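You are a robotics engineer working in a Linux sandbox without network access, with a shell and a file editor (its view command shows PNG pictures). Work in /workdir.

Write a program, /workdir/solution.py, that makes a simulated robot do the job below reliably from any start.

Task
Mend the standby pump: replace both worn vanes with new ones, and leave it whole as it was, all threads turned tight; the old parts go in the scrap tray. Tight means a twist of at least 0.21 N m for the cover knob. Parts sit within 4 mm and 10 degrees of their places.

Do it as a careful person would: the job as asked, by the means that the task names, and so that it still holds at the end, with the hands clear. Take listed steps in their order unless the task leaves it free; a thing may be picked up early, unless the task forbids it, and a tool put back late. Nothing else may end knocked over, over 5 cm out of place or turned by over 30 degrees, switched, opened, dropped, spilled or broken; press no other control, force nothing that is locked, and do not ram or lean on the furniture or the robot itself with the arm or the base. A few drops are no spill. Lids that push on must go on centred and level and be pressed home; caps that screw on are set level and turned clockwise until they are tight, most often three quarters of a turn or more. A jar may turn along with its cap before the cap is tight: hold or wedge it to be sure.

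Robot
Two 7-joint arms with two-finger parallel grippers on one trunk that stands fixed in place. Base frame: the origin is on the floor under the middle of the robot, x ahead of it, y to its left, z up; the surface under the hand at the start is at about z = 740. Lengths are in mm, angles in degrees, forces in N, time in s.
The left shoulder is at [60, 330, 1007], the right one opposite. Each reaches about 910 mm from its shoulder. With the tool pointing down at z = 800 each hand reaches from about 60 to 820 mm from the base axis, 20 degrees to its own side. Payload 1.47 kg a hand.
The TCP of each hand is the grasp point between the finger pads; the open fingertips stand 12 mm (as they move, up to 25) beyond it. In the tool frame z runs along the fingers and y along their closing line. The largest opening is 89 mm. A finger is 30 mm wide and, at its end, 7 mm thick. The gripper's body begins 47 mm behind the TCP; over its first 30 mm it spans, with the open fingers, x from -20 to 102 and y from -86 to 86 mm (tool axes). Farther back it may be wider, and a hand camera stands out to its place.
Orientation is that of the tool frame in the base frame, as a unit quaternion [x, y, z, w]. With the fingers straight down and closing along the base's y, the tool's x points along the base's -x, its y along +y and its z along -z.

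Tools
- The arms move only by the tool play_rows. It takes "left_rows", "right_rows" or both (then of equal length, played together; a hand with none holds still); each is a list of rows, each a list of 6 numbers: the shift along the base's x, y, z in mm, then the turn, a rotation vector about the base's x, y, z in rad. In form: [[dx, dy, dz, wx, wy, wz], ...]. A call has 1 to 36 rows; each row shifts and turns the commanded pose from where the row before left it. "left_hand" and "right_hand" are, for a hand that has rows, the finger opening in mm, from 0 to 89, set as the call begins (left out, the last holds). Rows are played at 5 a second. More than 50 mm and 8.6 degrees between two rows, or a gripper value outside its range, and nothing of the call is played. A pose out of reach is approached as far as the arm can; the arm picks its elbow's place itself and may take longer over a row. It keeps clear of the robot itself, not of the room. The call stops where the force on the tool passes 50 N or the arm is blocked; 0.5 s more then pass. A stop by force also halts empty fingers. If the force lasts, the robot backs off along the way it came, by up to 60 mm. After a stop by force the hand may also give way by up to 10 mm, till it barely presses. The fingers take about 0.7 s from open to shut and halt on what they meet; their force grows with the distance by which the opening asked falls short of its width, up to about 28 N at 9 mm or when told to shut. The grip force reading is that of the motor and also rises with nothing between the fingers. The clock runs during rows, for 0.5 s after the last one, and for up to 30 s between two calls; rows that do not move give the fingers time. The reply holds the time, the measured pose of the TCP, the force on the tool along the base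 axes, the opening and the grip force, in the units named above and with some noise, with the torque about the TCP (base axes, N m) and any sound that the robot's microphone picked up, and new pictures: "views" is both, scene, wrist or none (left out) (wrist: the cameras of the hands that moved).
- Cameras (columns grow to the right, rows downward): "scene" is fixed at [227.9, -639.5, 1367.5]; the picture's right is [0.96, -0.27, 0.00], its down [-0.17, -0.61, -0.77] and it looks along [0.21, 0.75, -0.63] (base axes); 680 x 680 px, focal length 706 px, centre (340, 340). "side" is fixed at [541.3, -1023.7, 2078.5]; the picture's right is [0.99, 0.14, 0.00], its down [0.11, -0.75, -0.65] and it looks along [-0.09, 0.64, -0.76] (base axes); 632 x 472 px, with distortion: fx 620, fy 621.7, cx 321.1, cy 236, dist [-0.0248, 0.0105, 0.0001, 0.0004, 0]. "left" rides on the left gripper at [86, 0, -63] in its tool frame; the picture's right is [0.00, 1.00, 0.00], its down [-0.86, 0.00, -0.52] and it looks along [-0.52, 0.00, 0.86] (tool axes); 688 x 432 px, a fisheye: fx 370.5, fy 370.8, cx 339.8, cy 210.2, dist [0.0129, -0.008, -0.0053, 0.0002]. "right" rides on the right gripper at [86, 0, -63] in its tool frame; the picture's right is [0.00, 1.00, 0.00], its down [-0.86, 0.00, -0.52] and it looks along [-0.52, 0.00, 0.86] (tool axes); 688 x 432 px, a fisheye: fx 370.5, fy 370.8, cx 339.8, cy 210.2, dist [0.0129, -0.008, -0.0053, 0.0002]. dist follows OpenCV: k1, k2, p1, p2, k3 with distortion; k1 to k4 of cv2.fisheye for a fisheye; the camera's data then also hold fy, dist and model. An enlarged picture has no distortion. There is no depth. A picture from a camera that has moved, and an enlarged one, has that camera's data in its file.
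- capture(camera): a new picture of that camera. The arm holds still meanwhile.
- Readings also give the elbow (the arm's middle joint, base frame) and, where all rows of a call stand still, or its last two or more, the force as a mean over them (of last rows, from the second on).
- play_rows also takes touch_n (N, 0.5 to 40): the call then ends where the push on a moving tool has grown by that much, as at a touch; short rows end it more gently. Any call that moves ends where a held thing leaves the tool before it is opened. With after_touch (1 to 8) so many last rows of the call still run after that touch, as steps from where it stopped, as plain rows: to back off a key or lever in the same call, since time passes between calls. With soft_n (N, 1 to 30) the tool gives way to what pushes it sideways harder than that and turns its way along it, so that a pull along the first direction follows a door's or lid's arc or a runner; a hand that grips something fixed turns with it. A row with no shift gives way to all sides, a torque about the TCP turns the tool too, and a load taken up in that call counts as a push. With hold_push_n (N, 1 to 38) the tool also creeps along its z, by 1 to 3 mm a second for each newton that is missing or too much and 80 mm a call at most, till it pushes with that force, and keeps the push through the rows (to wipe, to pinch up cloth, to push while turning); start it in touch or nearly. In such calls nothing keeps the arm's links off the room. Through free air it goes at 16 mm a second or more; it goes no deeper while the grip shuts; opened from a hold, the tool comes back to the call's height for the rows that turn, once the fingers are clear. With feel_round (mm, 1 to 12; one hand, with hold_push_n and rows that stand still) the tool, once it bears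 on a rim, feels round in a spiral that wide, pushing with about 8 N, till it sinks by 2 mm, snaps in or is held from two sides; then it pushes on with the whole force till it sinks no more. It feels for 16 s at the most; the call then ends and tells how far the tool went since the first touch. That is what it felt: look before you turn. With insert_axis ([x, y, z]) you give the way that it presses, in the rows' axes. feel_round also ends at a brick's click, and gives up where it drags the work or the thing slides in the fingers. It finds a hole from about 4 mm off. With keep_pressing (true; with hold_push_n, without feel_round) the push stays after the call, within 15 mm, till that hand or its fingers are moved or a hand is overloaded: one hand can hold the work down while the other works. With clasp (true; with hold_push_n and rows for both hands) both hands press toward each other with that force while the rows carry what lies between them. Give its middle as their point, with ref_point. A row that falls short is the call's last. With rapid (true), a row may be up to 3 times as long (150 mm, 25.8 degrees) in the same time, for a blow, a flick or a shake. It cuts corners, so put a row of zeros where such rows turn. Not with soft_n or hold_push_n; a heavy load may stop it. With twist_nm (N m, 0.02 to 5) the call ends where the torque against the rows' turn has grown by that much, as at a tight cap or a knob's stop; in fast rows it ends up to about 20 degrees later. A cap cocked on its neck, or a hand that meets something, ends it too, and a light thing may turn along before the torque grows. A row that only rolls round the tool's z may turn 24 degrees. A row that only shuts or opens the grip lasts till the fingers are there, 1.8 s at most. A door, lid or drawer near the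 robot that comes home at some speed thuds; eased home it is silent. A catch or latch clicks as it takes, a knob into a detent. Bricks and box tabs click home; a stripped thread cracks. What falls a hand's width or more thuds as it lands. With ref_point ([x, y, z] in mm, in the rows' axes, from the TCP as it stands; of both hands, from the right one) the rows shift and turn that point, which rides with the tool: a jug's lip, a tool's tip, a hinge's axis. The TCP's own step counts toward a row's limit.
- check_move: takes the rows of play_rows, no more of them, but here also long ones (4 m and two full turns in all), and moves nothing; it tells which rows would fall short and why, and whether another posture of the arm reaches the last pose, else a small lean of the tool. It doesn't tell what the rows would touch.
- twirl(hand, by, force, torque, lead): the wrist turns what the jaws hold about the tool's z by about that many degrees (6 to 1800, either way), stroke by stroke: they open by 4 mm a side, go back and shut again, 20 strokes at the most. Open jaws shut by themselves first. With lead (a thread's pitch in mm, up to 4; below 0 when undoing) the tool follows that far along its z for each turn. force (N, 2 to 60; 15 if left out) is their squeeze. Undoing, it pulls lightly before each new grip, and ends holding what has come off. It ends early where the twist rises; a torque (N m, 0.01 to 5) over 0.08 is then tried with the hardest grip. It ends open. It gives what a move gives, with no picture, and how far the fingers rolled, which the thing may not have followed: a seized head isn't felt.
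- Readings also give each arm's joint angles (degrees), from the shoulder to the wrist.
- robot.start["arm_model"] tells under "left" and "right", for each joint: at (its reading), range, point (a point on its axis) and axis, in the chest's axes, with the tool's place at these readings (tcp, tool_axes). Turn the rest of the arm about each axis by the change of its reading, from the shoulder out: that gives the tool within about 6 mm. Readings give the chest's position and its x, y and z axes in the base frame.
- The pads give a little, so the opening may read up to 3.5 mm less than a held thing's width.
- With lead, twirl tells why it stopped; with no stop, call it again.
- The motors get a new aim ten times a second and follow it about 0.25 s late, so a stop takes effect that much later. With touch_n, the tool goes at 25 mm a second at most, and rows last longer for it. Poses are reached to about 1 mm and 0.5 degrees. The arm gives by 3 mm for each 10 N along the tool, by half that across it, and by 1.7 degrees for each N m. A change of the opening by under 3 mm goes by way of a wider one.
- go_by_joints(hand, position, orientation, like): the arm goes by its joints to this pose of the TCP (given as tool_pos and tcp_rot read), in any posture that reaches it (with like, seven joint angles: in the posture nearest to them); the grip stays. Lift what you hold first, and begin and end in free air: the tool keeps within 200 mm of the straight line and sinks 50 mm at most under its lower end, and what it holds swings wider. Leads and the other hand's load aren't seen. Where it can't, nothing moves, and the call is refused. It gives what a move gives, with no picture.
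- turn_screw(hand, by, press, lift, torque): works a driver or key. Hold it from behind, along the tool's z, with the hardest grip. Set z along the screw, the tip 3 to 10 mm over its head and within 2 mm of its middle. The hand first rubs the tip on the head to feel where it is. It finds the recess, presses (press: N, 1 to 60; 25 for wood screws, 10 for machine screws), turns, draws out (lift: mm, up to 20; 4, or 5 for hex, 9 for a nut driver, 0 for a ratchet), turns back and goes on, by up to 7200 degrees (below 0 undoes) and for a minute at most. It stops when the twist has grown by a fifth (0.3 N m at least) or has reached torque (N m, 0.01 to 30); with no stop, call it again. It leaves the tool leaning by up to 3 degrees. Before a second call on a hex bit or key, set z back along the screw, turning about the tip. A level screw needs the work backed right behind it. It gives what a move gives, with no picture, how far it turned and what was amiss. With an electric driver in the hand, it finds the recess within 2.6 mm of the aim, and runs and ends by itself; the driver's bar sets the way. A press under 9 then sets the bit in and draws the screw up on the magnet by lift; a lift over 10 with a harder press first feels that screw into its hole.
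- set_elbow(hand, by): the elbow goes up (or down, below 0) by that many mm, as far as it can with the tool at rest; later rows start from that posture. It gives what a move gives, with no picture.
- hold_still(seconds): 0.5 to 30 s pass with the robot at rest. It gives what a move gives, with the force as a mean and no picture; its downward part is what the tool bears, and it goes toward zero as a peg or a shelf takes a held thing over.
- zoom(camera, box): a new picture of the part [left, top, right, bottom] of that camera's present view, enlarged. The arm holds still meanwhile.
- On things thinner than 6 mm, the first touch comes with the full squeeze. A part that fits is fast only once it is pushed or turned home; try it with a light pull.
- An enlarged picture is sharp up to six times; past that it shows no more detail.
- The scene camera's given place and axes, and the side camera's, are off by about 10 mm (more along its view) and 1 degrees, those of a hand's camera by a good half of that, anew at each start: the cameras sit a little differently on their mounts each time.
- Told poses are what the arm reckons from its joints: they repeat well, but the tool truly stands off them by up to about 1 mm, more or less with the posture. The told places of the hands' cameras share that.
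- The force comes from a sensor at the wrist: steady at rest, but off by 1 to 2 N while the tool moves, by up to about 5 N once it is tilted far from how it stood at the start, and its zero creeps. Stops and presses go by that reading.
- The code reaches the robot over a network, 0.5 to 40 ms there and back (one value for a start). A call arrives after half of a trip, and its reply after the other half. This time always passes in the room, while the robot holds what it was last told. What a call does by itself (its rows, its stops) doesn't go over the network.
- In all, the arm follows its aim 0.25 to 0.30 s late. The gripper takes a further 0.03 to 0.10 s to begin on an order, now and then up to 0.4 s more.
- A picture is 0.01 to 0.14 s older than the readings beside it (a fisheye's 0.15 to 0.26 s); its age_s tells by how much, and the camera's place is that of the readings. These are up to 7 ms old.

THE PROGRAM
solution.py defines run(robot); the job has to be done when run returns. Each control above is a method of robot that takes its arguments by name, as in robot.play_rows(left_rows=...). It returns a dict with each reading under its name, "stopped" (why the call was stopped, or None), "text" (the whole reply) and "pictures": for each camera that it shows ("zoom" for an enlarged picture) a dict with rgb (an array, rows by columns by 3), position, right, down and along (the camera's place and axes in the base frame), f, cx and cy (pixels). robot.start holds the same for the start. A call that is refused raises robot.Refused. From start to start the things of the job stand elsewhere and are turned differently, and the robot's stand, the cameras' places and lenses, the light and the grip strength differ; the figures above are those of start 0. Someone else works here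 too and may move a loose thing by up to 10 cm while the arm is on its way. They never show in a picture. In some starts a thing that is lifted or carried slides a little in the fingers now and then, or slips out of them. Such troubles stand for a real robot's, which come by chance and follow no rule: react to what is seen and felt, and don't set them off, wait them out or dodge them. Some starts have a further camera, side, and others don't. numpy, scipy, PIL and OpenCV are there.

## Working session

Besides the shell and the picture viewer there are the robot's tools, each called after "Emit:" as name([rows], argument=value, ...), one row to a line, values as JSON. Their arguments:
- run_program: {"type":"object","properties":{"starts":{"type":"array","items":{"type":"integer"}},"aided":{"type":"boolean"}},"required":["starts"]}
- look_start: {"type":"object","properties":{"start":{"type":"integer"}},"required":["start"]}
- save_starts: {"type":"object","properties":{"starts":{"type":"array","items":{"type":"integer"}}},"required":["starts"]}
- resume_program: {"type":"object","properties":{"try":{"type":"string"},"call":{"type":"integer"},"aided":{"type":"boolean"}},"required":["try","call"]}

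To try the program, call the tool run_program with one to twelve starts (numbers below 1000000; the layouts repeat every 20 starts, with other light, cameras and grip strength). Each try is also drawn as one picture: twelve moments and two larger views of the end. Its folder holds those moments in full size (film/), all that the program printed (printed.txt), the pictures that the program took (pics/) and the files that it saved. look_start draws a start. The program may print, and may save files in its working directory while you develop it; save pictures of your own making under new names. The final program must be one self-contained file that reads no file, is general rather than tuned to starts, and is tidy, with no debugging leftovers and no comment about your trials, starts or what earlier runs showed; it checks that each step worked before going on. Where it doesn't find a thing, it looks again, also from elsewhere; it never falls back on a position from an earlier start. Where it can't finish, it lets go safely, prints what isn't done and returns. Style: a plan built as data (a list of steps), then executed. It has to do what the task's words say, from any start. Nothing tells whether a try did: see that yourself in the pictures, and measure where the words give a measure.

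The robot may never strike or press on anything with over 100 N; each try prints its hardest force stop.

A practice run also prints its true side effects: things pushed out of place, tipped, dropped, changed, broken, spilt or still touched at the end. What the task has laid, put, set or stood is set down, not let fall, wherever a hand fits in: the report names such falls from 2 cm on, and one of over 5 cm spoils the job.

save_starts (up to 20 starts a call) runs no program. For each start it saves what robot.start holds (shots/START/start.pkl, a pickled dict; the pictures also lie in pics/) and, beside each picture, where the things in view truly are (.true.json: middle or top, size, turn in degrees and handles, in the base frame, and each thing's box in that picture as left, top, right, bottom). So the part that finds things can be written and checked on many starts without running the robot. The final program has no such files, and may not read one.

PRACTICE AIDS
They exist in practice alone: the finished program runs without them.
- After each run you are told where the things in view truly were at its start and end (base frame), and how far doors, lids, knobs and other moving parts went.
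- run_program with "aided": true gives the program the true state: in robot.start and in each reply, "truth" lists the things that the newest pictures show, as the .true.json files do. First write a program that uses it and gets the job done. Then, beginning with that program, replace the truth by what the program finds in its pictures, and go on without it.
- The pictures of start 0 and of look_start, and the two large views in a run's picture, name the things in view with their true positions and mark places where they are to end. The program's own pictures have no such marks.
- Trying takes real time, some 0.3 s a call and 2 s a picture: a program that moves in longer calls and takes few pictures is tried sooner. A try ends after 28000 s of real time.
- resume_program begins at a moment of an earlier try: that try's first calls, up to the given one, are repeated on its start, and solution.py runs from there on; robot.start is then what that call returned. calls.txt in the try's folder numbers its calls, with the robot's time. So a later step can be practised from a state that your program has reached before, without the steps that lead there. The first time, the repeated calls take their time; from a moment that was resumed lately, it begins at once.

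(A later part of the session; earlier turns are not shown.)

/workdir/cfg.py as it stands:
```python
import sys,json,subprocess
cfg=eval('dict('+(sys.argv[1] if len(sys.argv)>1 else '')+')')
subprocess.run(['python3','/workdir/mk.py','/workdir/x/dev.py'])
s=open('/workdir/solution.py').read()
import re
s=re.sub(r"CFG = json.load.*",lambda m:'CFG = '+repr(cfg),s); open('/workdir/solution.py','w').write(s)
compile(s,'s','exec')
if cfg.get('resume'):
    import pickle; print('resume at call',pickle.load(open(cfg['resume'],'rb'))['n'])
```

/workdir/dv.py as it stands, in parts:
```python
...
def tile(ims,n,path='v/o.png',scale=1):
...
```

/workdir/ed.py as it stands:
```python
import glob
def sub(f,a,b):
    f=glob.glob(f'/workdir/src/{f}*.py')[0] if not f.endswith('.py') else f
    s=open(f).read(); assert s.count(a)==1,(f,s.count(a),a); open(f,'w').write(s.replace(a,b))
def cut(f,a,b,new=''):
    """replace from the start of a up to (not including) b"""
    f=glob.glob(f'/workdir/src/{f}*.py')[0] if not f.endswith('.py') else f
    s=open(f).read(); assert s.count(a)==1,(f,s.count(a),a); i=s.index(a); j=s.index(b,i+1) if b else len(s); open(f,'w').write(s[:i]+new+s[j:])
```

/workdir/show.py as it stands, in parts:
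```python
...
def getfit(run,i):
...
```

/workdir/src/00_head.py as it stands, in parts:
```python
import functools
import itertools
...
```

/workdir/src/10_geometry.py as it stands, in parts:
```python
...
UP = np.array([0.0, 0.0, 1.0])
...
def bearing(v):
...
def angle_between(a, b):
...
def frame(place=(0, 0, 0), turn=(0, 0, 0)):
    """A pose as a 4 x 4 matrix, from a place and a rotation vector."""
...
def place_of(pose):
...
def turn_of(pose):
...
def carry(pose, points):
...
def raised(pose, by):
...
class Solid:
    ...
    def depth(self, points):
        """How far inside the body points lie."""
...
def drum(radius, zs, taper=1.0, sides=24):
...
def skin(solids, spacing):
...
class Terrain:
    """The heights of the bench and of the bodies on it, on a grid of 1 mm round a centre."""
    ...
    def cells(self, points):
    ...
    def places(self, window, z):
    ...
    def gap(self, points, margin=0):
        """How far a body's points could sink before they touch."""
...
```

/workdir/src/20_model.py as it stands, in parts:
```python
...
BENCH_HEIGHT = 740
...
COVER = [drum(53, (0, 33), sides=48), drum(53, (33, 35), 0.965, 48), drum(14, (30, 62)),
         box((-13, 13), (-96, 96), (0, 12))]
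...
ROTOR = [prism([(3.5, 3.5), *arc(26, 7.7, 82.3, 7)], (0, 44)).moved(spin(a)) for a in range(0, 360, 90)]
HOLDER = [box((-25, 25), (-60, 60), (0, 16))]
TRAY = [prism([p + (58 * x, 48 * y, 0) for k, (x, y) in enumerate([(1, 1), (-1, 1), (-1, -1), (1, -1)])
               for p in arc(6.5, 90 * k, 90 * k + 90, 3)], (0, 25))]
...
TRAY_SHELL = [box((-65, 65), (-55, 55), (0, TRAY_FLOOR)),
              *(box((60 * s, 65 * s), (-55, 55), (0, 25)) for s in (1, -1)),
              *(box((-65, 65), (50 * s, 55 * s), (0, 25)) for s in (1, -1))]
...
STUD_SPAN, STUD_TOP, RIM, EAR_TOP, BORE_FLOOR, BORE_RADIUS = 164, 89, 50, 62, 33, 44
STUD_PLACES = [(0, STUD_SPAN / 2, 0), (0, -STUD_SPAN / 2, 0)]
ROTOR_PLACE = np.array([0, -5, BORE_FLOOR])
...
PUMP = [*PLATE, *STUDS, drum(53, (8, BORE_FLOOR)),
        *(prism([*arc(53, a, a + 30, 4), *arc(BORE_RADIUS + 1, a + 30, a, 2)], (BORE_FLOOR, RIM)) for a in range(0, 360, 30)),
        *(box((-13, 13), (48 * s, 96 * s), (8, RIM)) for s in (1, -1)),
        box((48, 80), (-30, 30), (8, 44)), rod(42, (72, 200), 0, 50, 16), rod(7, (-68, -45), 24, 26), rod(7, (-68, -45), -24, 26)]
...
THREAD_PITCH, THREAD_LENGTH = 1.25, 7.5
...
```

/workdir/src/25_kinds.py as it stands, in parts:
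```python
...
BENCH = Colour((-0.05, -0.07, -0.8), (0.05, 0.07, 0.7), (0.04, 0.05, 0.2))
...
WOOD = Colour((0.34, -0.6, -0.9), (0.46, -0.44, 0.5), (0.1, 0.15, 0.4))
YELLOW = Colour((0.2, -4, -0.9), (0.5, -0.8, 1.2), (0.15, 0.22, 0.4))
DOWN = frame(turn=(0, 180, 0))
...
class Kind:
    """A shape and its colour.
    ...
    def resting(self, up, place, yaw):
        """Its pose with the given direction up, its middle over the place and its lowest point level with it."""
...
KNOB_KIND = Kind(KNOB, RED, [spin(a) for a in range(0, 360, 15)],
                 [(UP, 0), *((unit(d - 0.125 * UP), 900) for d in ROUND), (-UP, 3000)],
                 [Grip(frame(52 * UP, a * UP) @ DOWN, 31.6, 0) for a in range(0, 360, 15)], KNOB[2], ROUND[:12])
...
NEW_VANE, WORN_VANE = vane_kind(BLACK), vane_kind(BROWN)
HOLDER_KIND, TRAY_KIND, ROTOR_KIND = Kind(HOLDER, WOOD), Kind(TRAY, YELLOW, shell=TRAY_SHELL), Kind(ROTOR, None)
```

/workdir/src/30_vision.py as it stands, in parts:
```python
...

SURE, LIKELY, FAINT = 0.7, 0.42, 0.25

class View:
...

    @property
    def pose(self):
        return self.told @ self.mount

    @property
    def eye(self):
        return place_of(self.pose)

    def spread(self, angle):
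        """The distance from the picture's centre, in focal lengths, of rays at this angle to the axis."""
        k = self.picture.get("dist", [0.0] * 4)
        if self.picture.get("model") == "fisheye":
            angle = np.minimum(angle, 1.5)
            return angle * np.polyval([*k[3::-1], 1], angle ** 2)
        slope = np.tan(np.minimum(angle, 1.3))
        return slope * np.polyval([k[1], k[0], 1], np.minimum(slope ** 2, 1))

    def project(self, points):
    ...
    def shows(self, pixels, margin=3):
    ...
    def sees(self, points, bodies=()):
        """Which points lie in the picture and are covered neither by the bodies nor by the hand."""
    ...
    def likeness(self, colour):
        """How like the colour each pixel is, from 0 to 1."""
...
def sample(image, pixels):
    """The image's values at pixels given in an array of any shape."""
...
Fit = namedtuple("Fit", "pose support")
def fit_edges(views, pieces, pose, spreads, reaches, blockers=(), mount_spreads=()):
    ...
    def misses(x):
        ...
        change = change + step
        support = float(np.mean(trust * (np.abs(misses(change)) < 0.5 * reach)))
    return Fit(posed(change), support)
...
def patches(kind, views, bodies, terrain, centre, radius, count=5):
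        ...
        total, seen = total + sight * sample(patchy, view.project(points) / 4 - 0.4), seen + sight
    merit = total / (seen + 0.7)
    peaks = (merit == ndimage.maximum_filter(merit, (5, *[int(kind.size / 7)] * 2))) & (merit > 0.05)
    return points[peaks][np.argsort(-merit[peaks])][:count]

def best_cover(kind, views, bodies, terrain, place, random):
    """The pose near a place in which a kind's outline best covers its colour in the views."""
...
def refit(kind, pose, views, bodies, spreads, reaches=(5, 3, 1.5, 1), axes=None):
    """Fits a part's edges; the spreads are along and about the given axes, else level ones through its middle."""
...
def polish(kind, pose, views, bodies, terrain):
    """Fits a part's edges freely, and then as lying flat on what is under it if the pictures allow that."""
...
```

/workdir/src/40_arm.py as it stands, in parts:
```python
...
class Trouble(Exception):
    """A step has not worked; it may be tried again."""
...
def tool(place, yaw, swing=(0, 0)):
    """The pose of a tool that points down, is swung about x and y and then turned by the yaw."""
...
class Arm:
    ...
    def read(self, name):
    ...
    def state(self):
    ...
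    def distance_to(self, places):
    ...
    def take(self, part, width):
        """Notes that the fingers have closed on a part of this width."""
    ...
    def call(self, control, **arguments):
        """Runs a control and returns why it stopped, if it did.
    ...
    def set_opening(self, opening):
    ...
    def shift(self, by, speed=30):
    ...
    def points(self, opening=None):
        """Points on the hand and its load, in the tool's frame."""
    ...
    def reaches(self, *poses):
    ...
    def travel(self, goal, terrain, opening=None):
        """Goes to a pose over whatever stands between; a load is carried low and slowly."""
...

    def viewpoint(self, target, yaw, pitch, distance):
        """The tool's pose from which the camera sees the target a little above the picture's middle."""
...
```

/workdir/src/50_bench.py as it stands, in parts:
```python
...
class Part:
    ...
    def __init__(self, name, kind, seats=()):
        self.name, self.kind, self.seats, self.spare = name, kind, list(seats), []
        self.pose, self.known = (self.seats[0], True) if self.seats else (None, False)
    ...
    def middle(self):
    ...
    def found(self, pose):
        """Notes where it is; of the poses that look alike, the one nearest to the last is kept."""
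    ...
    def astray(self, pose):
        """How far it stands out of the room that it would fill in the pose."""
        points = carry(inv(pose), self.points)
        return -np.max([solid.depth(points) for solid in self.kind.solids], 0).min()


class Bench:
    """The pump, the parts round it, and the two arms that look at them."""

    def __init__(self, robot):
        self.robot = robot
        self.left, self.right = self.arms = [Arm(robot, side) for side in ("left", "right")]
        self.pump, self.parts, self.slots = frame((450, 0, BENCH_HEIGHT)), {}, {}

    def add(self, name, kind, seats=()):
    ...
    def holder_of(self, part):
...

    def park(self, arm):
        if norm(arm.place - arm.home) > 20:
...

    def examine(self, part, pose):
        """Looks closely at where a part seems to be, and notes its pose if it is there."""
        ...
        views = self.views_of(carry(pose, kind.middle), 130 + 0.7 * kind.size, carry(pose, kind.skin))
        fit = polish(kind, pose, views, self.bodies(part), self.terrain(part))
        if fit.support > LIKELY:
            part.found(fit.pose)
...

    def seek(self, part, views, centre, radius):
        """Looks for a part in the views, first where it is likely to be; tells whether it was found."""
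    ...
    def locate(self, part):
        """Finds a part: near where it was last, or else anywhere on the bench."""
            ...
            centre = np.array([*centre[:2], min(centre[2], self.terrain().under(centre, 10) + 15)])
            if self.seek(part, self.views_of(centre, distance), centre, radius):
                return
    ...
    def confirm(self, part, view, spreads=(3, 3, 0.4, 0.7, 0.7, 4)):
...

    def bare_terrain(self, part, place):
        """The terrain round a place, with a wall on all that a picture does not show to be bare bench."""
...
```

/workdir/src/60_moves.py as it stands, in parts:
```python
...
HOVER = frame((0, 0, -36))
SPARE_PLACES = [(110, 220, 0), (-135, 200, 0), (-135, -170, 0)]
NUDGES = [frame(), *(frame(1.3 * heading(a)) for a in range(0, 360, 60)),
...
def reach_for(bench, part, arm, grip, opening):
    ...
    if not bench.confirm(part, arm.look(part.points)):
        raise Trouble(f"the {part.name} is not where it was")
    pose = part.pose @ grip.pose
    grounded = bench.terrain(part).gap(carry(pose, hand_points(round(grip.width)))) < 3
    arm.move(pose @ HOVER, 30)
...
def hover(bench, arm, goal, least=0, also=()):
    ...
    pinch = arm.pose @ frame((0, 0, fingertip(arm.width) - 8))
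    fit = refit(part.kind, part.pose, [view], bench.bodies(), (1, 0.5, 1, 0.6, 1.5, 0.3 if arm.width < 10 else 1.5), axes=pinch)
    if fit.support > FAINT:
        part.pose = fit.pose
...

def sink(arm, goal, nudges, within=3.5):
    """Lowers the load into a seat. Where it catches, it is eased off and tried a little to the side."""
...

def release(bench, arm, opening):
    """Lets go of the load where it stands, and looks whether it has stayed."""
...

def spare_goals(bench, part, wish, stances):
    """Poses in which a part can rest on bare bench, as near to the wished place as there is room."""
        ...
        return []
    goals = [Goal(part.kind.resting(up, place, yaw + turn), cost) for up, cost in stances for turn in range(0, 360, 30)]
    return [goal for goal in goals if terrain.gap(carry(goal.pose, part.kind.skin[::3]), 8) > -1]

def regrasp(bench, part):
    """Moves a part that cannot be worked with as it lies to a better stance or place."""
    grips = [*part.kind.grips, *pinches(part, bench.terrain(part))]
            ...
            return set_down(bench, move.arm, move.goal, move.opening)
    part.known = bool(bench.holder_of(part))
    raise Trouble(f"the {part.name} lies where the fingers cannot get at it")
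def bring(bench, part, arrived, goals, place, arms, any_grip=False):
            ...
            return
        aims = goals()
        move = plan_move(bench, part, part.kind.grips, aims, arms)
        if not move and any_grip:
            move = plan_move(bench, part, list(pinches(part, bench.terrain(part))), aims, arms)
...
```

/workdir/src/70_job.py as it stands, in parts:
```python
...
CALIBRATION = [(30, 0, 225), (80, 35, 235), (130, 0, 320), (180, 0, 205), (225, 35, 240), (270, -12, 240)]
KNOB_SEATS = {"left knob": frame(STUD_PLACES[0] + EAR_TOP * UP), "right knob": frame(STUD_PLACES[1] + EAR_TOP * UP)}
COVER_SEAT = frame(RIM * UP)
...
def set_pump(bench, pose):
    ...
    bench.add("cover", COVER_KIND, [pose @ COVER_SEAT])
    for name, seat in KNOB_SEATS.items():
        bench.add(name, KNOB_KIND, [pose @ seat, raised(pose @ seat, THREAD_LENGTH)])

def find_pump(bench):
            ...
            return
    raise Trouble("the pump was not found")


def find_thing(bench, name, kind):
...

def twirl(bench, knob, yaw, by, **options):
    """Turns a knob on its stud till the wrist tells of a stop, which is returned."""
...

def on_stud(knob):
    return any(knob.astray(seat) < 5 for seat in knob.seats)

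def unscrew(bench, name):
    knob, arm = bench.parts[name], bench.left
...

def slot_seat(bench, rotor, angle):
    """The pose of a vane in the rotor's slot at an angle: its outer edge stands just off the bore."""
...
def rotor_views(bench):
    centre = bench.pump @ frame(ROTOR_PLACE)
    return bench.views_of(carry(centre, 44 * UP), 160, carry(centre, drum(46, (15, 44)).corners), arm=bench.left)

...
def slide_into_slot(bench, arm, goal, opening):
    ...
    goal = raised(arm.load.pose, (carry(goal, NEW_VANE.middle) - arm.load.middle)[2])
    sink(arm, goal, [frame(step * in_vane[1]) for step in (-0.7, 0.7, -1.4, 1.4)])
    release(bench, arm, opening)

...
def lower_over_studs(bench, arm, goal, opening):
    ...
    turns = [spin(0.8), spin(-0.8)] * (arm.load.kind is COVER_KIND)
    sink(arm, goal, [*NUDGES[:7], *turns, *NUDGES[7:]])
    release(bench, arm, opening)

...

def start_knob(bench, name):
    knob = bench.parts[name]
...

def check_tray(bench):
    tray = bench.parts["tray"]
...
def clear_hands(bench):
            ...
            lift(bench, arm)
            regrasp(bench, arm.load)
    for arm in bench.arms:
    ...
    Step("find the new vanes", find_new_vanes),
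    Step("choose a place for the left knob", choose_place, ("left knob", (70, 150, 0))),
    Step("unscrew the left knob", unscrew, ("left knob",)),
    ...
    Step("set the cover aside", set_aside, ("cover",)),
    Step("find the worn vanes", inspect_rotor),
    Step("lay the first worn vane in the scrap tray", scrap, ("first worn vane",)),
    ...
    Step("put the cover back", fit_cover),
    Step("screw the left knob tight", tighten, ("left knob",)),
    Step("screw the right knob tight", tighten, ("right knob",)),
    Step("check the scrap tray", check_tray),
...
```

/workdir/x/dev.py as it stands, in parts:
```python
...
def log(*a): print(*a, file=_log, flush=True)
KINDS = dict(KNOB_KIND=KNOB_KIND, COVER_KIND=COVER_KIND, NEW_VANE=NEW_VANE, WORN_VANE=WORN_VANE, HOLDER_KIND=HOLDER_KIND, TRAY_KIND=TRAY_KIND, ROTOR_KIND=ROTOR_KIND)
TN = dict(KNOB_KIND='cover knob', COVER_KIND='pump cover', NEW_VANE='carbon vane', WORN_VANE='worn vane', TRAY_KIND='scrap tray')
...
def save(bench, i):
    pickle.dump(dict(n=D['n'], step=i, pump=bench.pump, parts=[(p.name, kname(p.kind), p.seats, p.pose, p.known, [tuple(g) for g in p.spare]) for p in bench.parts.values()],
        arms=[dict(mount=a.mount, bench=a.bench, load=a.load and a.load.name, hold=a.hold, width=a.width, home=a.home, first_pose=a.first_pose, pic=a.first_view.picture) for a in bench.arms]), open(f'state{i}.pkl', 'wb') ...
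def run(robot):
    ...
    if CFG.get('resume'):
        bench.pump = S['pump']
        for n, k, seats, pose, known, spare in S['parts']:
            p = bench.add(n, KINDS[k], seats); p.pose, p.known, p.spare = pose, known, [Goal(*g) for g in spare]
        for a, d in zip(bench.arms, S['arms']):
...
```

```bash
cd /workdir && cat > t_bare.py <<'EOF'
from t_srch import *
ims=[]
for s in [2,3,4,5,6,7,11,12,14,19]:
    o,V=load(s); P=o['left_fit'][0]; views=V['left'][:6]+V['right'][:6]
    bodies=[(PUMP,P),(COVER,P@frame(RIM*UP))]
    T=Terrain(place_of(P),[]); t=time.time()
    ground=T.places(np.s_[0:2*T.HALF:4,0:2*T.HALF:4],T.level)
    seen=np.array([v.sees(ground,bodies) for v in views])
    bare=np.array([sample(v.likeness(BENCH),v.project(ground))>0.3 for v in views])&seen
    share=bare.sum(0)/(seen.sum(0)+1)
    m=ndimage.median_filter(share>0.3,3)
    print(s,time.time()-t,views[0].bench,views[-1].bench)
    im=np.stack([share*255,share*255,m*255],-1)[::-1,::-1]; ims.append(cv2.resize(im,None,fx=1.3,fy=1.3))
tile(ims,5)
EOF
python3 t_bare.py
```

```text
2 11.71743106842041 [80.48 86.77 96.74] [ 74.91  87.99 103.  ]
3 8.17909836769104 [80.2  87.36 94.44] [80.07 87.07 94.44]
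4 10.306979179382324 [83.57 85.72 88.4 ] [71.52 73.07 74.95]
5 8.837809085845947 [70.71 76.24 83.38] [73.79 75.74 80.12]
6 8.966150522232056 [ 82.27  90.43 102.13] [83.5  89.22 98.  ]
7 8.630620956420898 [ 88.71  96.77 114.86] [65.13 75.59 92.71]
11 7.927306652069092 [79.53 87.14 93.37] [62.23 71.28 77.54]
12 9.354621410369873 [88.63 91.77 95.87] [85.44 90.07 97.  ]
14 9.076135396957397 [ 91.83 104.76 120.13] [ 85.95  92.46 102.17]
19 8.167650938034058 [73.4  78.6  86.86] [87.41 89.76 96.03]
```

View /workdir/v/o.png

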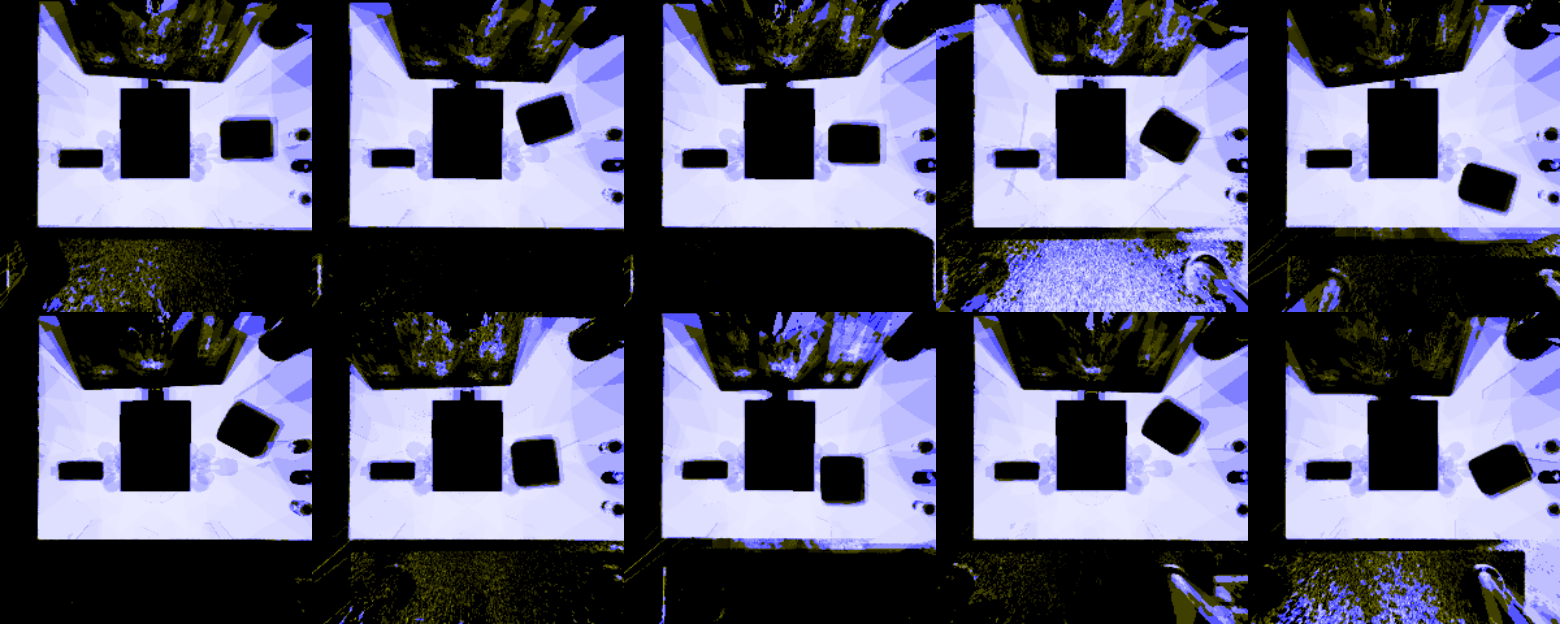

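```bash
cd /workdir && cat > e1.py <<'EOF'
from ed import *
# --- kinds
sub('25','HOLDER_KIND, TRAY_KIND, ROTOR_KIND = Kind(HOLDER, WOOD), Kind(TRAY, YELLOW, shell=TRAY_SHELL), Kind(ROTOR, None)',
 'HOLDER_KIND, TRAY_KIND = Kind(HOLDER, WOOD), Kind(TRAY, YELLOW, shell=TRAY_SHELL)\nROTOR_KIND, FULL_ROTOR = Kind(ROTOR, None), Kind([drum(BORE_RADIUS, (0, 44))], None)')
# --- vision
sub('30','''    merit = total / (seen + 0.7)
''','''    merit = total / (seen + 0.7) * (grid[..., 2] < terrain.level + 150)
''')
sub('30','''def best_cover(''','''def bare_bench(views, terrain):
    """Which cells of a terrain the views show to be bare bench top."""
    ground = terrain.places(np.s_[0:2 * terrain.HALF:4, 0:2 * terrain.HALF:4], terrain.level)
    votes, seen = 0, 1
    for view in views:
        pixels = view.project(ground)
        shown = view.shows(pixels)
        votes, seen = votes + shown * (sample(view.likeness(BENCH), pixels) > 0.3), seen + shown
    labels, _ = ndimage.label(ndimage.binary_opening(ndimage.median_filter(votes > 0.3 * seen, 3), iterations=2))
    return np.kron(labels == np.bincount(labels[labels > 0]).argmax(), np.ones((4, 4), bool))


def best_cover(''')
# --- arm
sub('40','''    def viewpoint(''','''    @property
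    def parked(self):
        return norm(self.place - self.home) < 20

    def unwind(self, terrain):
        """Brings the elbow back over the arm if it has wandered to the side, which costs reach."""
        joints = self.read("joint angles").tolist()
        if abs(joints[2]) > 40 and not (self.load or self.parked):
            self.shift(max(70 - terrain.gap(carry(self.pose, self.points()), 50), 0) * UP, 100)
            like = [-self.sign * float(bearing(self.place[:2] - self.shoulder)), 0, 0, joints[3], 0, *joints[5:]]
            with contextlib.suppress(self.robot.Refused):
                self.call("go_by_joints", hand=self.side, position=self.place.tolist(),
                          orientation=self.read("tcp_rot").tolist(), like=like)

    def viewpoint(''')
sub('00','import functools','import contextlib\nimport functools')
# --- bench
sub('50','''        self.name, self.kind, self.seats, self.spare = name, kind, list(seats), []''','''        self.name, self.kind, self.seats = name, kind, list(seats)''')
sub('50','''        return -np.max([solid.depth(points) for solid in self.kind.solids], 0).min()
''','''        return -np.max([solid.depth(points) for solid in self.kind.solids], 0).min()

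    def note_seat(self):
        """If it sits in its first seat, moves its seats to where it has just been seen."""
        if self.seats and self.astray(self.seats[0]) < 3:
            seat = self.seats[0]
            seen = frame((*self.pose[:2, 3], seat[2, 3]), turn_of(self.pose @ inv(seat)) * UP)
            self.seats = [seen @ frame(-place_of(seat)) @ other for other in self.seats]
''')
sub('50','''        self.pump, self.parts, self.slots = frame((450, 0, BENCH_HEIGHT)), {}, {}''','''        self.pump, self.parts, self.bare = frame((450, 0, BENCH_HEIGHT)), {}, None''')
cut('50','    def park(self, arm):','    def examine(','''    def unwind(self):
        terrain = self.terrain()
        for arm in self.arms:
            arm.unwind(terrain)

    def park(self, arm):
        if not arm.parked:
            arm.travel(tool(arm.home, arm.state[3]), self.terrain())

    def use(self, arm):
        """Gets the other arm out of this one's way."""
        self.unwind()
        self.park(self.right if arm is self.left else self.left)
        return arm

    def views_of(self, place, distance, points=None):
        """Pictures of a place from up to three sides, enlarged to the points if these are given."""
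        terrain, views = self.terrain(), []
        nearest = sorted(self.arms, key=lambda arm: arm.distance_to(place) - 250 * (not arm.parked))
        for arm in [arm for arm in self.arms if arm.load] or sorted(nearest, key=lambda arm: arm.distance_to(place) > 620):
            self.use(arm)
            sweep = 1 if arm.state[3] < arm.mid_yaw else -1
            for twist in (-115, 0, 115, 58, -58):
                poses = (arm.viewpoint(place, arm.mid_yaw + sweep * twist, -8, distance + more) for more in range(0, 200, 25))
                pose = next((p for p in poses if terrain.gap(carry(p, arm.points()), 20) > 25), None)
                if len(views) < 3 and pose is not None and arm.reaches(pose):
                    arm.travel(pose, terrain)
                    views.append(arm.look(points))
            if views:
                break
        return views

''')
cut('50','''        fit = polish(kind, pose, views, self.bodies(part), self.terrain(part))
''','    def seek(','''        fit = polish(kind, pose, views, self.bodies(part), self.terrain(part)) if views else Fit(pose, 0.0)
        if fit.support > LIKELY:
            part.found(fit.pose)
        return fit.support > LIKELY

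''')
sub('50','''            if self.seek(part, self.views_of(centre, distance), centre, radius):''','''            views = self.views_of(centre, distance)
            if views and self.seek(part, views, centre, radius):''')
cut('50','    def bare_terrain(',None,'''    def free_ground(self, part):
        """The terrain, with a wall on all that is not bare bench."""
        terrain = self.terrain(part)
        terrain.heights += 100 * ~self.bare
        return terrain

    def rule_out(self, points):
        """Notes that the bench is not bare under the points."""
        self.bare[self.terrain().cells(points)] = False
''')
# --- moves
sub('60','''        raise Trouble(f"the {part.name} is not where it was")
''','''        raise Trouble(f"the {part.name} is not where it was")
    part.note_seat()
''')
cut('60','    fit = refit(part.kind, part.pose, [view], bench.bodies(), (1, 0.5','    if fit.support > FAINT:','''    spreads = (1.5, 0.5, 2, 0.6, 3, 0.3 if arm.width < 10 else 1.5)
    fit = Fit(part.pose, 0.0)
    for slide in (0, 4, 8):
        if fit.support < SURE:
            slid = frame(slide * pinch[:3, 2])
            fit = max(fit, refit(part.kind, slid @ part.pose, [view], bench.bodies(), spreads, axes=pinch), key=lambda f: f.support)
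''')
sub('60','def sink(arm, goal, nudges, within=3.5):','def sink(arm, goal, nudges, within=8):')
cut('60','def release(','def spare_goals','''def release(bench, arm, goal, opening):
    """Lets go of the load, which has come to rest at the goal's height, and looks whether it has stayed."""
    part = arm.load
    part.pose = raised(part.pose, -height_over(arm, goal))
    arm.load = None
    arm.set_opening(opening)
    back_out(arm)
    bench.confirm(part, arm.look(part.points), (2, 2, 1.5, 1.5, 1.5, 3))


def set_down(bench, arm, goal, opening):
    part = arm.load
    hover(bench, arm, goal, 28)
    align(arm, goal)
    if lower(arm, goal, 3) > 8:
        bench.rule_out(part.points)
        lift(bench, arm)
        raise Trouble(f"something is in the way under the {part.name}")
    release(bench, arm, goal, opening)


''')
cut('60','def spare_goals','    goals = [Goal(part.kind.resting(up, place','''def spare_goals(bench, part, wish, stances, arm):
    """Poses in which a part can rest on bare bench in an arm's reach, as near to the wished place as there is room."""
    terrain = bench.free_ground(part)
    yaw = bearing(bench.pump[:, 0])
    shifts = sorted((np.array([x, y, 0]) for x in range(-360, 361, 12) for y in range(-360, 361, 12)), key=norm)
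    footprint = carry(part.kind.resting(UP, wish, yaw), part.kind.skin[::3])
    margin = 16 if len(stances) == 1 else 40
    place = next((wish + shift for shift in shifts if 300 < arm.distance_to(wish + shift) < 640
                  and terrain.gap(footprint + shift, margin) > -1), None)
    if place is None:
        return []
''')
cut('60','def regrasp(','    part.known = bool(bench.holder_of(part))','''def regrasp(bench, part, arm):
    """Moves a part that an arm cannot work with as it lies to a better stance or place."""
    grips = [*part.kind.grips, *pinches(part, bench.terrain(part))]
    here = np.array([*part.middle[:2], bench.pump[2, 3]])
    for wish in (here, *carry(bench.pump, SPARE_PLACES)):
        move = plan_move(bench, part, grips, spare_goals(bench, part, wish, part.kind.stances, arm), bench.arms)
        if move:
            if not move.arm.load:
                pick(bench, part, move)
            return set_down(bench, move.arm, move.goal, move.opening)
''')
sub('60','''        aims = goals()
''','''        aims = goals()
        bench.unwind()
''')
sub('60','            regrasp(bench, part)\n','            regrasp(bench, part, arms[0])\n')
sub('60','SPARE_PLACES = [(110, 220, 0), (-135, 200, 0), (-135, -170, 0)]','SPARE_PLACES = [(-135, 0, 0), (-135, 170, 0), (-135, -170, 0), (110, 200, 0)]')
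# --- job
sub('70','''KNOB_SEATS = {"left knob": frame(STUD_PLACES[0] + EAR_TOP * UP), "right knob": frame(STUD_PLACES[1] + EAR_TOP * UP)}''',
 '''KNOB_SEATS = {"left": frame(STUD_PLACES[0] + EAR_TOP * UP), "right": frame(STUD_PLACES[1] + EAR_TOP * UP)}''')
sub('70','''    for name, seat in KNOB_SEATS.items():
        bench.add(name, KNOB_KIND, [pose @ seat, raised(pose @ seat, THREAD_LENGTH)])''','''    bench.add("rotor", FULL_ROTOR, [pose @ frame(ROTOR_PLACE)])
    for side, seat in KNOB_SEATS.items():
        bench.add(f"{side} knob", KNOB_KIND, [pose @ seat, raised(pose @ seat, THREAD_LENGTH)])''')
sub('70','''        else:
            return
    raise Trouble("the pump was not found")''','''        else:
            bench.bare = bare_bench(bench.left.first_views + bench.right.first_views, bench.terrain())
            return
    raise Trouble("the pump was not found")''')
cut('70','def twirl(','def on_stud','''def twirl(bench, arm, knob, by, **options):
    """Turns a knob on its stud till the wrist tells of a stop, which is returned."""
    yaw = arm.mid_yaw + 70 * np.sign(by)
    knob.pose = raised(knob.seats[0], knob.pose[2, 3] - knob.seats[0][2, 3])
    grip = KNOB_KIND.grips[0]._replace(pose=frame(52 * UP, (yaw - bearing(knob.pose[:, 0])) * UP) @ DOWN)
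    reach_for(bench, knob, arm, grip, 48)
    for _ in range(5):
        for _ in range(2):
            arm.move(tool((*knob.seats[0][:2, 3], arm.place[2]), yaw))
        stopped = arm.call("twirl", hand=arm.side, by=by, lead=float(np.sign(by) * THREAD_PITCH), **options)
        knob.pose = arm.pose @ inv(grip.pose)
        if stopped:
            return stopped
    return ""


''')
cut('70','def unscrew(','def slot_seat','''def unscrew(bench, side):
    knob, arm = bench.parts[f"{side} knob"], getattr(bench, side)
    if not knob.known:
        bench.locate(knob)
    if arm.load or not on_stud(knob):
        return
    if "come off" not in twirl(bench, arm, knob, -720, force=25):
        arm.set_opening(48)
        back_out(arm)
        knob.known = False
        raise Trouble(f"the {knob.name} has not come off")
    arm.take(knob, KNOB_KIND.grips[0].width)
    lift(bench, arm)


def set_aside(bench, name, side, wish):
    part, arm = bench.parts[name], getattr(bench, side)

    def aside():
        return part.pose[2, 2] > 0.99 and part.pose[2, 3] < bench.pump[2, 3] + 4 and arm.distance_to(part.middle) < 660

    bring(bench, part, aside, lambda: spare_goals(bench, part, carry(bench.pump, wish), [(UP, 0)], arm), set_down, [arm])


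''')
sub('70','''    return bench.views_of(carry(centre, 44 * UP), 160, carry(centre, drum(46, (15, 44)).corners), arm=bench.left)''',
'''    views = bench.views_of(carry(centre, 44 * UP), 160, carry(centre, drum(46, (15, 44)).corners))
    if not views:
        raise Trouble("no hand can get a view of the rotor")
    return views''')
sub('70','''(-0.7, 0.7, -1.4, 1.4)])
    release(bench, arm, opening)''','''(-0.7, 0.7, -1.4, 1.4)])
    release(bench, arm, goal, opening)''')
sub('70','''*NUDGES[7:]])
    release(bench, arm, opening)''','''*NUDGES[7:]])
    release(bench, arm, goal, opening)''')
cut('70','def start_knob(','def check_tray','''def tighten(bench, side):
    knob, arm = bench.parts[f"{side} knob"], getattr(bench, side)
    goals = [Goal(knob.seats[1] @ twin) for twin in KNOB_KIND.twins]
    bring(bench, knob, lambda: on_stud(knob), lambda: goals, lower_over_studs, [arm])
    stopped = twirl(bench, arm, knob, 720, torque=TIGHT)
    back_out(arm)
    if "rose to the torque" not in stopped:
        knob.known = False
        raise Trouble(f"the {knob.name} has not come tight")
    knob.pose = knob.seats[0]
    if not bench.confirm(knob, arm.look(knob.points), (0.3, 0.3, 3, 0.1, 0.1, 0.1)) or knob.astray(knob.seats[0]) > 2.5:
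        twirl(bench, arm, knob, -90, force=60)
        raise Trouble(f"the {knob.name} is tight before it is down")


''')
sub('70','            regrasp(bench, arm.load)','            regrasp(bench, arm.load, arm)')
cut('70','    Step("choose a place for the left knob"','    Step("find the worn vanes"','''    Step("unscrew the left knob", unscrew, ("left",)),
    Step("set the left knob aside", set_aside, ("left knob", "left", (-75, 145, 0))),
    Step("unscrew the right knob", unscrew, ("right",)),
    Step("set the right knob aside", set_aside, ("right knob", "right", (0, -145, 0))),
    Step("set the cover aside", set_aside, ("cover", "left", (110, 225, 0))),
''')
sub('70','tighten, ("left knob",))','tighten, ("left",))'); sub('70','tighten, ("right knob",))','tighten, ("right",))')
# --- harness
f='x/dev.py'
sub(f,'ROTOR_KIND=ROTOR_KIND)','ROTOR_KIND=ROTOR_KIND, FULL_ROTOR=FULL_ROTOR)')
sub(f,"p.known, [tuple(g) for g in p.spare]) for p","p.known) for p"); sub(f,"step=i, pump=bench.pump,","step=i, pump=bench.pump, bare=bench.bare,")
sub(f,"bench.pump = S['pump']","bench.pump, bench.bare = S['pump'], S['bare']")
sub(f,"for n, k, seats, pose, known, spare in","for n, k, seats, pose, known in"); sub(f,"p.pose, p.known, p.spare = pose, known, [Goal(*g) for g in spare]","p.pose, p.known = pose, known")
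EOF
python3 e1.py && python3 cfg.py "tries=3" && cat > t_sup.py <<'EOF'
from show import *
import glob,re
src=open('src/30_vision.py').read()
rows=[]
for run in ['018_start5','018_start12','018_start2','020_start14','020_start2']:
    for p in sorted(glob.glob(f'runs/{run}/fit*.pkl'),key=lambda s:int(re.findall(r'fit(\d+)',s)[0])):
        i=int(re.findall(r'fit(\d+)',p)[0]); f=getfit(run,i)
        if f['pose'] is None: continue
        out=[]
        for reach in (1,1.6,2.4):
            out.append(refit(f['kind'],f['pose'],f['views'],f['bodies'],(.01,)*6,(reach,)).support)
        tr=[t for t in f['truth'] if 'centre' in t]; c=carry(f['pose'],f['kind'].middle)
        e=min(norm(c-t['centre']) for t in tr)
        print(run,i,f['kname'],len(f['views']),'%.2f'%f['support'],np.round(out,2).tolist(),'err %.1f'%e)
EOF
python3 t_sup.py
```

```text
018_start5 1 TRAY_KIND 6 0.44 [0.44, 0.57, 0.7] err 3.2
018_start5 2 TRAY_KIND 3 0.52 [0.53, 0.57, 0.76] err 1.1
018_start5 3 HOLDER_KIND 6 0.38 [0.38, 0.48, 0.62] err 32.2
018_start5 4 HOLDER_KIND 3 0.46 [0.46, 0.69, 0.88] err 32.8
018_start5 5 NEW_VANE 3 0.75 [0.75, 0.84, 0.96] err 1.0
018_start5 6 NEW_VANE 3 0.71 [0.71, 0.81, 0.93] err 0.7
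018_start5 7 KNOB_KIND 1 0.66 [0.67, 0.75, 0.77] err 0.6
018_start5 8 KNOB_KIND 1 0.51 [0.5, 0.59, 0.68] err 1.1
018_start5 9 KNOB_KIND 1 0.69 [0.69, 0.77, 0.78] err 1.2
018_start5 10 KNOB_KIND 1 0.62 [0.63, 0.75, 0.77] err 0.9
018_start5 11 KNOB_KIND 1 0.56 [0.56, 0.67, 0.73] err 0.8
018_start5 12 KNOB_KIND 1 0.71 [0.7, 0.77, 0.8] err 2.0
018_start5 13 COVER_KIND 1 0.67 [0.67, 0.72, 0.75] err 0.7
018_start5 14 COVER_KIND 1 0.06 [0.05, 0.08, 0.1] err 7.4
018_start12 1 TRAY_KIND 6 0.53 [0.52, 0.68, 0.81] err 0.7
018_start12 2 TRAY_KIND 3 0.66 [0.66, 0.76, 0.83] err 1.3
018_start12 3 HOLDER_KIND 6 0.51 [0.52, 0.63, 0.72] err 31.9
018_start12 4 HOLDER_KIND 3 0.43 [0.43, 0.56, 0.74] err 32.5
018_start12 5 NEW_VANE 3 0.71 [0.71, 0.78, 1.0] err 0.9
018_start12 6 NEW_VANE 3 0.67 [0.67, 0.76, 0.88] err 0.9
018_start12 7 KNOB_KIND 1 0.57 [0.56, 0.74, 0.75] err 1.6
018_start12 8 KNOB_KIND 1 0.48 [0.49, 0.6, 0.65] err 1.3
018_start12 9 KNOB_KIND 1 0.73 [0.74, 0.76, 0.77] err 1.8
018_start12 10 KNOB_KIND 1 0.58 [0.57, 0.74, 0.79] err 1.6
018_start12 11 KNOB_KIND 1 0.55 [0.55, 0.64, 0.68] err 1.7
018_start12 12 KNOB_KIND 1 0.66 [0.67, 0.73, 0.77] err 1.5
018_start12 13 COVER_KIND 1 0.67 [0.66, 0.73, 0.75] err 1.1
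018_start12 14 COVER_KIND 3 0.05 [0.04, 0.06, 0.08] err 43.3
018_start12 15 COVER_KIND 3 0.02 [0.02, 0.04, 0.05] err 37.5
018_start12 17 COVER_KIND 3 0.03 [0.03, 0.04, 0.05] err 44.3
018_start12 18 COVER_KIND 3 0.03 [0.03, 0.05, 0.05] err 37.5
018_start12 19 COVER_KIND 3 0.40 [0.41, 0.52, 0.55] err 226.0
018_start12 20 COVER_KIND 3 0.05 [0.05, 0.07, 0.08] err 43.6
018_start12 21 COVER_KIND 3 0.03 [0.03, 0.04, 0.05] err 37.4
018_start12 23 COVER_KIND 3 0.02 [0.02, 0.03, 0.04] err 44.1
018_start12 24 COVER_KIND 3 0.03 [0.03, 0.04, 0.05] err 37.4
018_start12 25 COVER_KIND 3 0.12 [0.18, 0.23, 0.25] err 184.1
018_start12 26 COVER_KIND 3 0.02 [0.02, 0.04, 0.05] err 46.6
018_start12 27 COVER_KIND 3 0.59 [0.64, 0.73, 0.79] err 240.3
018_start12 28 COVER_KIND 1 0.03 [0.03, 0.04, 0.05] err 228.8
018_start12 29 COVER_KIND 3 0.05 [0.05, 0.06, 0.08] err 268.1
018_start12 31 COVER_KIND 3 0.38 [0.37, 0.4, 0.42] err 176.6
018_start2 1 TRAY_KIND 6 0.45 [0.41, 0.5, 0.57] err 3.9
018_start2 2 TRAY_KIND 3 0.57 [0.59, 0.74, 0.85] err 1.0
018_start2 3 HOLDER_KIND 6 0.33 [0.33, 0.42, 0.55] err 32.6
018_start2 4 HOLDER_KIND 3 0.50 [0.5, 0.62, 0.79] err 32.8
018_start2 5 NEW_VANE 3 0.62 [0.64, 0.73, 0.79] err 1.9
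018_start2 6 NEW_VANE 3 0.67 [0.66, 0.75, 0.82] err 1.7
018_start2 7 KNOB_KIND 1 0.65 [0.67, 0.74, 0.76] err 0.4
018_start2 8 KNOB_KIND 1 0.51 [0.51, 0.63, 0.71] err 2.8
018_start2 9 KNOB_KIND 1 0.70 [0.68, 0.77, 0.78] err 3.1
018_start2 10 KNOB_KIND 1 0.62 [0.63, 0.74, 0.78] err 0.6
018_start2 11 KNOB_KIND 1 0.20 [0.24, 0.31, 0.48] err 4.3
018_start2 12 KNOB_KIND 1 0.55 [0.54, 0.65, 0.77] err 6.1
018_start2 13 KNOB_KIND 1 0.00 [0.0, 0.0, 0.0] err 96.3
018_start2 14 KNOB_KIND 3 0.00 [0.0, 0.0, 0.0] err 96.3
018_start2 15 KNOB_KIND 3 0.03 [0.03, 0.04, 0.04] err 82.9
018_start2 16 KNOB_KIND 3 0.67 [0.65, 0.77, 0.81] err 2.1
018_start2 17 KNOB_KIND 3 0.00 [0.0, 0.0, 0.0] err 96.3
018_start2 18 KNOB_KIND 3 0.02 [0.02, 0.03, 0.04] err 82.9
018_start2 19 KNOB_KIND 3 0.66 [0.66, 0.78, 0.81] err 2.3
020_start14 1 TRAY_KIND 6 0.28 [0.26, 0.37, 0.49] err 1.6
020_start14 2 TRAY_KIND 3 0.55 [0.55, 0.66, 0.76] err 0.7
020_start14 3 HOLDER_KIND 6 0.44 [0.44, 0.6, 0.72] err 32.4
020_start14 4 HOLDER_KIND 3 0.50 [0.5, 0.6, 0.74] err 33.0
020_start14 5 NEW_VANE 3 0.74 [0.74, 0.75, 0.89] err 1.3
020_start14 6 NEW_VANE 3 0.76 [0.76, 0.79, 0.96] err 1.1
020_start2 1 TRAY_KIND 6 0.44 [0.4, 0.52, 0.58] err 4.7
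020_start2 2 TRAY_KIND 3 0.49 [0.53, 0.7, 0.84] err 0.9
020_start2 3 HOLDER_KIND 6 0.27 [0.27, 0.38, 0.58] err 32.7
020_start2 4 HOLDER_KIND 3 0.54 [0.54, 0.58, 0.82] err 33.1
020_start2 5 NEW_VANE 3 0.64 [0.64, 0.74, 0.86] err 1.3
020_start2 6 NEW_VANE 3 0.74 [0.74, 0.75, 0.87] err 1.2
```

```bash
cd /workdir && python3 - <<'EOF'
from ed import *
sub('30','np.abs(misses(change)) < 0.5 * reach','np.abs(misses(change)) < 0.9')
sub('30','SURE, LIKELY, FAINT = 0.7, 0.42, 0.25','SURE, LIKELY, FAINT = 0.68, 0.42, 0.25')
EOF
cat > t_slide.py <<'EOF'
from show import *
for run,i in (('018_start2',11),('018_start2',8),('018_start5',8),('018_start12',11)):
    f=getfit(run,i); v=f['views'][0]; pinch=v.tool@frame((0,0,17))
    c=carry(f['first'],f['kind'].middle); t=min((t for t in f['truth'] if 'centre' in t),key=lambda t:norm(c-t['centre']))
    for slide in (0,4,8):
        r=refit(f['kind'],frame(slide*pinch[:3,2])@f['first'],[v],f['bodies'],(1.5,.5,2,.6,3,1.5),axes=pinch)
        print(run,i,slide,'%.2f'%r.support,carry(r.pose,f['kind'].middle)-t['centre'],angle_between(r.pose[:3,2],UP),t['tilt'])
EOF
python3 t_slide.py; python3 cfg.py "tries=3"
```

```text
018_start2 11 0 0.48 [2.45 0.42 2.1 ] 0.6319894445713172 1
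018_start2 11 4 0.55 [ 1.91 -0.37  1.01] 1.0338638084989813 1
018_start2 11 8 0.57 [ 1.31 -1.01  0.04] 1.4380381083606224 1
018_start2 8 0 0.71 [1.28 1.05 1.64] 0.6117726951159566 0
018_start2 8 4 0.73 [1.23 0.5  1.08] 1.1362569063170465 0
018_start2 8 8 0.51 [ 0.68 -0.98 -2.57] 1.3436336725440643 0
018_start5 8 0 0.69 [0.5  0.9  1.39] 1.590509808530595 1
018_start5 8 4 0.43 [-0.12 -0.44 -2.8 ] 1.732434215082942 1
018_start5 8 8 0.36 [-0.44 -1.56 -6.77] 3.857923379431007 1
018_start12 11 0 0.70 [-0.71  0.2   1.15] 1.1743882433896917 0
018_start12 11 4 0.71 [-0.66 -0.03  0.93] 1.3527726083995535 0
018_start12 11 8 0.34 [ 0.2  -1.36 -2.9 ] 1.4971170006154364 0
```

Emit:
run_program(starts=[0,5,12,14], aided=true)

```text
start 0: the program ran to its end; ended at 1307 s after 414 calls; force stops 0; side effects: none; picture: runs/022_start0/film.png
truly, at the start (base frame, mm): pump cover middle [420.0, 10.0, 821.0], turned -90.0 degrees; carbon vane middle [410.0, 260.0, 762.0], turned 0.0 degrees; carbon vane middle [410.0, 200.0, 762.0], turned 0.0 degrees; cover knob middle [420.0, 92.0, 824.0], turned -90.0 degrees; cover knob middle [420.0, -72.0, 824.0], turned -90.0 degrees; scrap tray top [296.0, -188.0, 744.0], turned -91.0 degrees; scrap tray middle [296.0, -188.0, 752.0], turned -91.0 degrees; leaflet middle [734.0, -35.0, 873.0], turned -90.0 degrees; loupe middle [390.0, -425.0, 749.0], turned -90.0 degrees; tin middle [300.0, -420.0, 749.0], turned -115.0 degrees
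truly, at the end (base frame, mm): pump cover middle [421.0, 10.0, 821.0], turned -90.0 degrees; carbon vane middle [399.0, 26.0, 795.0], turned 135.0 degrees; carbon vane middle [442.0, 27.0, 795.0], turned 45.0 degrees; cover knob middle [420.0, 92.0, 824.0], turned -104.0 degrees; cover knob middle [420.0, -72.0, 824.0], turned 75.0 degrees; worn vane middle [290.0, -209.0, 746.0], turned 88.0 degrees; worn vane middle [302.0, -164.0, 746.0], turned 87.0 degrees; scrap tray top [296.0, -189.0, 744.0], turned -91.0 degrees; tin middle [300.0, -420.0, 749.0], turned -115.0 degrees; loupe middle [390.0, -425.0, 749.0], turned -90.0 degrees; tin middle [480.0, -415.0, 749.0], turned -81.0 degrees
trouble lay the first worn vane in the scrap tray the first worn vane is not where it was
trouble lay the first worn vane in the scrap tray the first worn vane lies where the fingers cannot get at it
done

start 5: the program ran to its end; ended at 1291 s after 391 calls; force stops 0; side effects: none; picture: runs/022_start5/film.png
truly, at the start (base frame, mm): pump cover middle [420.0, 10.0, 821.0], turned -90.0 degrees; carbon vane middle [410.0, 260.0, 762.0], turned 0.0 degrees; carbon vane middle [410.0, 200.0, 762.0], turned 0.0 degrees; cover knob middle [420.0, 92.0, 824.0], turned -90.0 degrees; cover knob middle [420.0, -72.0, 824.0], turned -90.0 degrees; scrap tray top [478.0, -217.0, 744.0], turned -121.0 degrees; scrap tray middle [478.0, -217.0, 752.0], turned -121.0 degrees; tin middle [480.0, -415.0, 749.0], turned -81.0 degrees; loupe middle [390.0, -425.0, 749.0], turned -90.0 degrees; tin middle [300.0, -420.0, 749.0], turned -115.0 degrees; leaflet middle [758.0, -38.0, 873.0], turned -90.0 degrees
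truly, at the end (base frame, mm): pump cover middle [420.0, 10.0, 821.0], turned -90.0 degrees; carbon vane middle [399.0, 27.0, 795.0], turned 136.0 degrees; carbon vane middle [442.0, 26.0, 795.0], turned 45.0 degrees; cover knob middle [420.0, 92.0, 824.0], turned 102.0 degrees; cover knob middle [420.0, -72.0, 824.0], turned 73.0 degrees; worn vane middle [491.0, -196.0, 746.0], turned 60.0 degrees; worn vane middle [463.0, -235.0, 746.0], turned -119.0 degrees; scrap tray top [479.0, -217.0, 744.0], turned -121.0 degrees; tin middle [300.0, -420.0, 749.0], turned -115.0 degrees; loupe middle [390.0, -425.0, 749.0], turned -90.0 degrees; tin middle [480.0, -415.0, 749.0], turned -81.0 degrees; scrap tray middle [479.0, -217.0, 752.0], turned -121.0 degrees
done

start 12: the program ran to its end; ended at 1172 s after 562 calls; force stops 0; side effects: pump cover is still touched; picture: runs/022_start12/film.png
truly, at the start (base frame, mm): pump cover middle [470.0, 110.0, 821.0], turned -90.0 degrees; carbon vane middle [460.0, 360.0, 762.0], turned 0.0 degrees; carbon vane middle [460.0, 300.0, 762.0], turned 0.0 degrees; cover knob middle [470.0, 192.0, 824.0], turned -90.0 degrees; cover knob middle [470.0, 28.0, 824.0], turned -90.0 degrees; scrap tray top [435.0, -71.0, 744.0], turned 2.0 degrees; scrap tray middle [435.0, -71.0, 752.0], turned 2.0 degrees; tin middle [350.0, -320.0, 749.0], turned -115.0 degrees; loupe middle [440.0, -325.0, 749.0], turned -90.0 degrees; tin middle [530.0, -315.0, 749.0], turned -81.0 degrees
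truly, at the end (base frame, mm): pump cover middle [471.0, 110.0, 837.0], turned -90.0 degrees; carbon vane middle [487.0, 88.0, 795.0], turned -45.0 degrees; carbon vane middle [448.0, 128.0, 810.0], turned 135.0 degrees; carbon vane middle [453.0, 88.0, 795.0], turned -135.0 degrees; carbon vane middle [491.0, 127.0, 795.0], turned 46.0 degrees; cover knob middle [395.0, 255.0, 762.0], turned -90.0 degrees; cover knob middle [542.0, -33.0, 762.0], turned 178.0 degrees; worn vane middle [458.0, -64.0, 746.0], turned -178.0 degrees; worn vane middle [410.0, -75.0, 746.0], turned -178.0 degrees; scrap tray top [436.0, -72.0, 744.0], turned 2.0 degrees; scrap tray middle [436.0, -72.0, 752.0], turned 2.0 degrees; leaflet middle [802.0, 83.0, 873.0], turned -88.0 degrees; tin middle [350.0, -320.0, 749.0], turned -115.0 degrees; loupe middle [440.0, -325.0, 749.0], turned -90.0 degrees; tin middle [530.0, -315.0, 749.0], turned -81.0 degrees
trouble lay the first worn vane in the scrap tray the first worn vane is not where it was
trouble lay the first worn vane in the scrap tray the first worn vane slipped out of the left hand
trouble lay the second worn vane in the scrap tray the second worn vane is not where it was
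trouble fit the second new vane the second new vane does not go down into its seat
trouble put the cover back the cover does not go down into its seat
trouble put the cover back the cover does not go down into its seat
trouble put the cover back the cover does not go down into its seat
FAILED put the cover back

start 14: the program ran to its end; ended at 554 s after 113 calls; force stops 0; side effects: pump knob1 is still touched; picture: runs/022_start14/film.png
truly, at the start (base frame, mm): pump cover middle [420.0, -90.0, 821.0], turned -90.0 degrees; carbon vane middle [410.0, 160.0, 762.0], turned 0.0 degrees; carbon vane middle [410.0, 100.0, 762.0], turned 0.0 degrees; cover knob middle [420.0, -8.0, 824.0], turned -90.0 degrees; cover knob middle [420.0, -172.0, 824.0], turned -90.0 degrees; scrap tray top [536.0, -324.0, 744.0], turned -123.0 degrees; scrap tray middle [536.0, -324.0, 752.0], turned -123.0 degrees; leaflet middle [747.0, -95.0, 873.0], turned -92.0 degrees
truly, at the end (base frame, mm): pump cover middle [420.0, -90.0, 821.0], turned -90.0 degrees; carbon vane middle [410.0, 160.0, 762.0], turned 0.0 degrees; carbon vane middle [410.0, 100.0, 762.0], turned 0.0 degrees; cover knob middle [345.0, 54.0, 762.0], turned -87.0 degrees; cover knob middle [420.0, -172.0, 860.0], turned 169.0 degrees; scrap tray top [536.0, -324.0, 744.0], turned -123.0 degrees; scrap tray middle [536.0, -324.0, 752.0], turned -123.0 degrees; leaflet middle [747.0, -95.0, 873.0], turned -92.0 degrees; tin middle [480.0, -515.0, 749.0], turned -81.0 degrees; loupe middle [390.0, -525.0, 749.0], turned -90.0 degrees; tin middle [300.0, -520.0, 749.0], turned -115.0 degrees
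trouble set the right knob aside the right knob lies where the fingers cannot get at it
trouble set the right knob aside the right knob lies where the fingers cannot get at it
trouble set the right knob aside the right knob lies where the fingers cannot get at it
FAILED set the right knob aside
```

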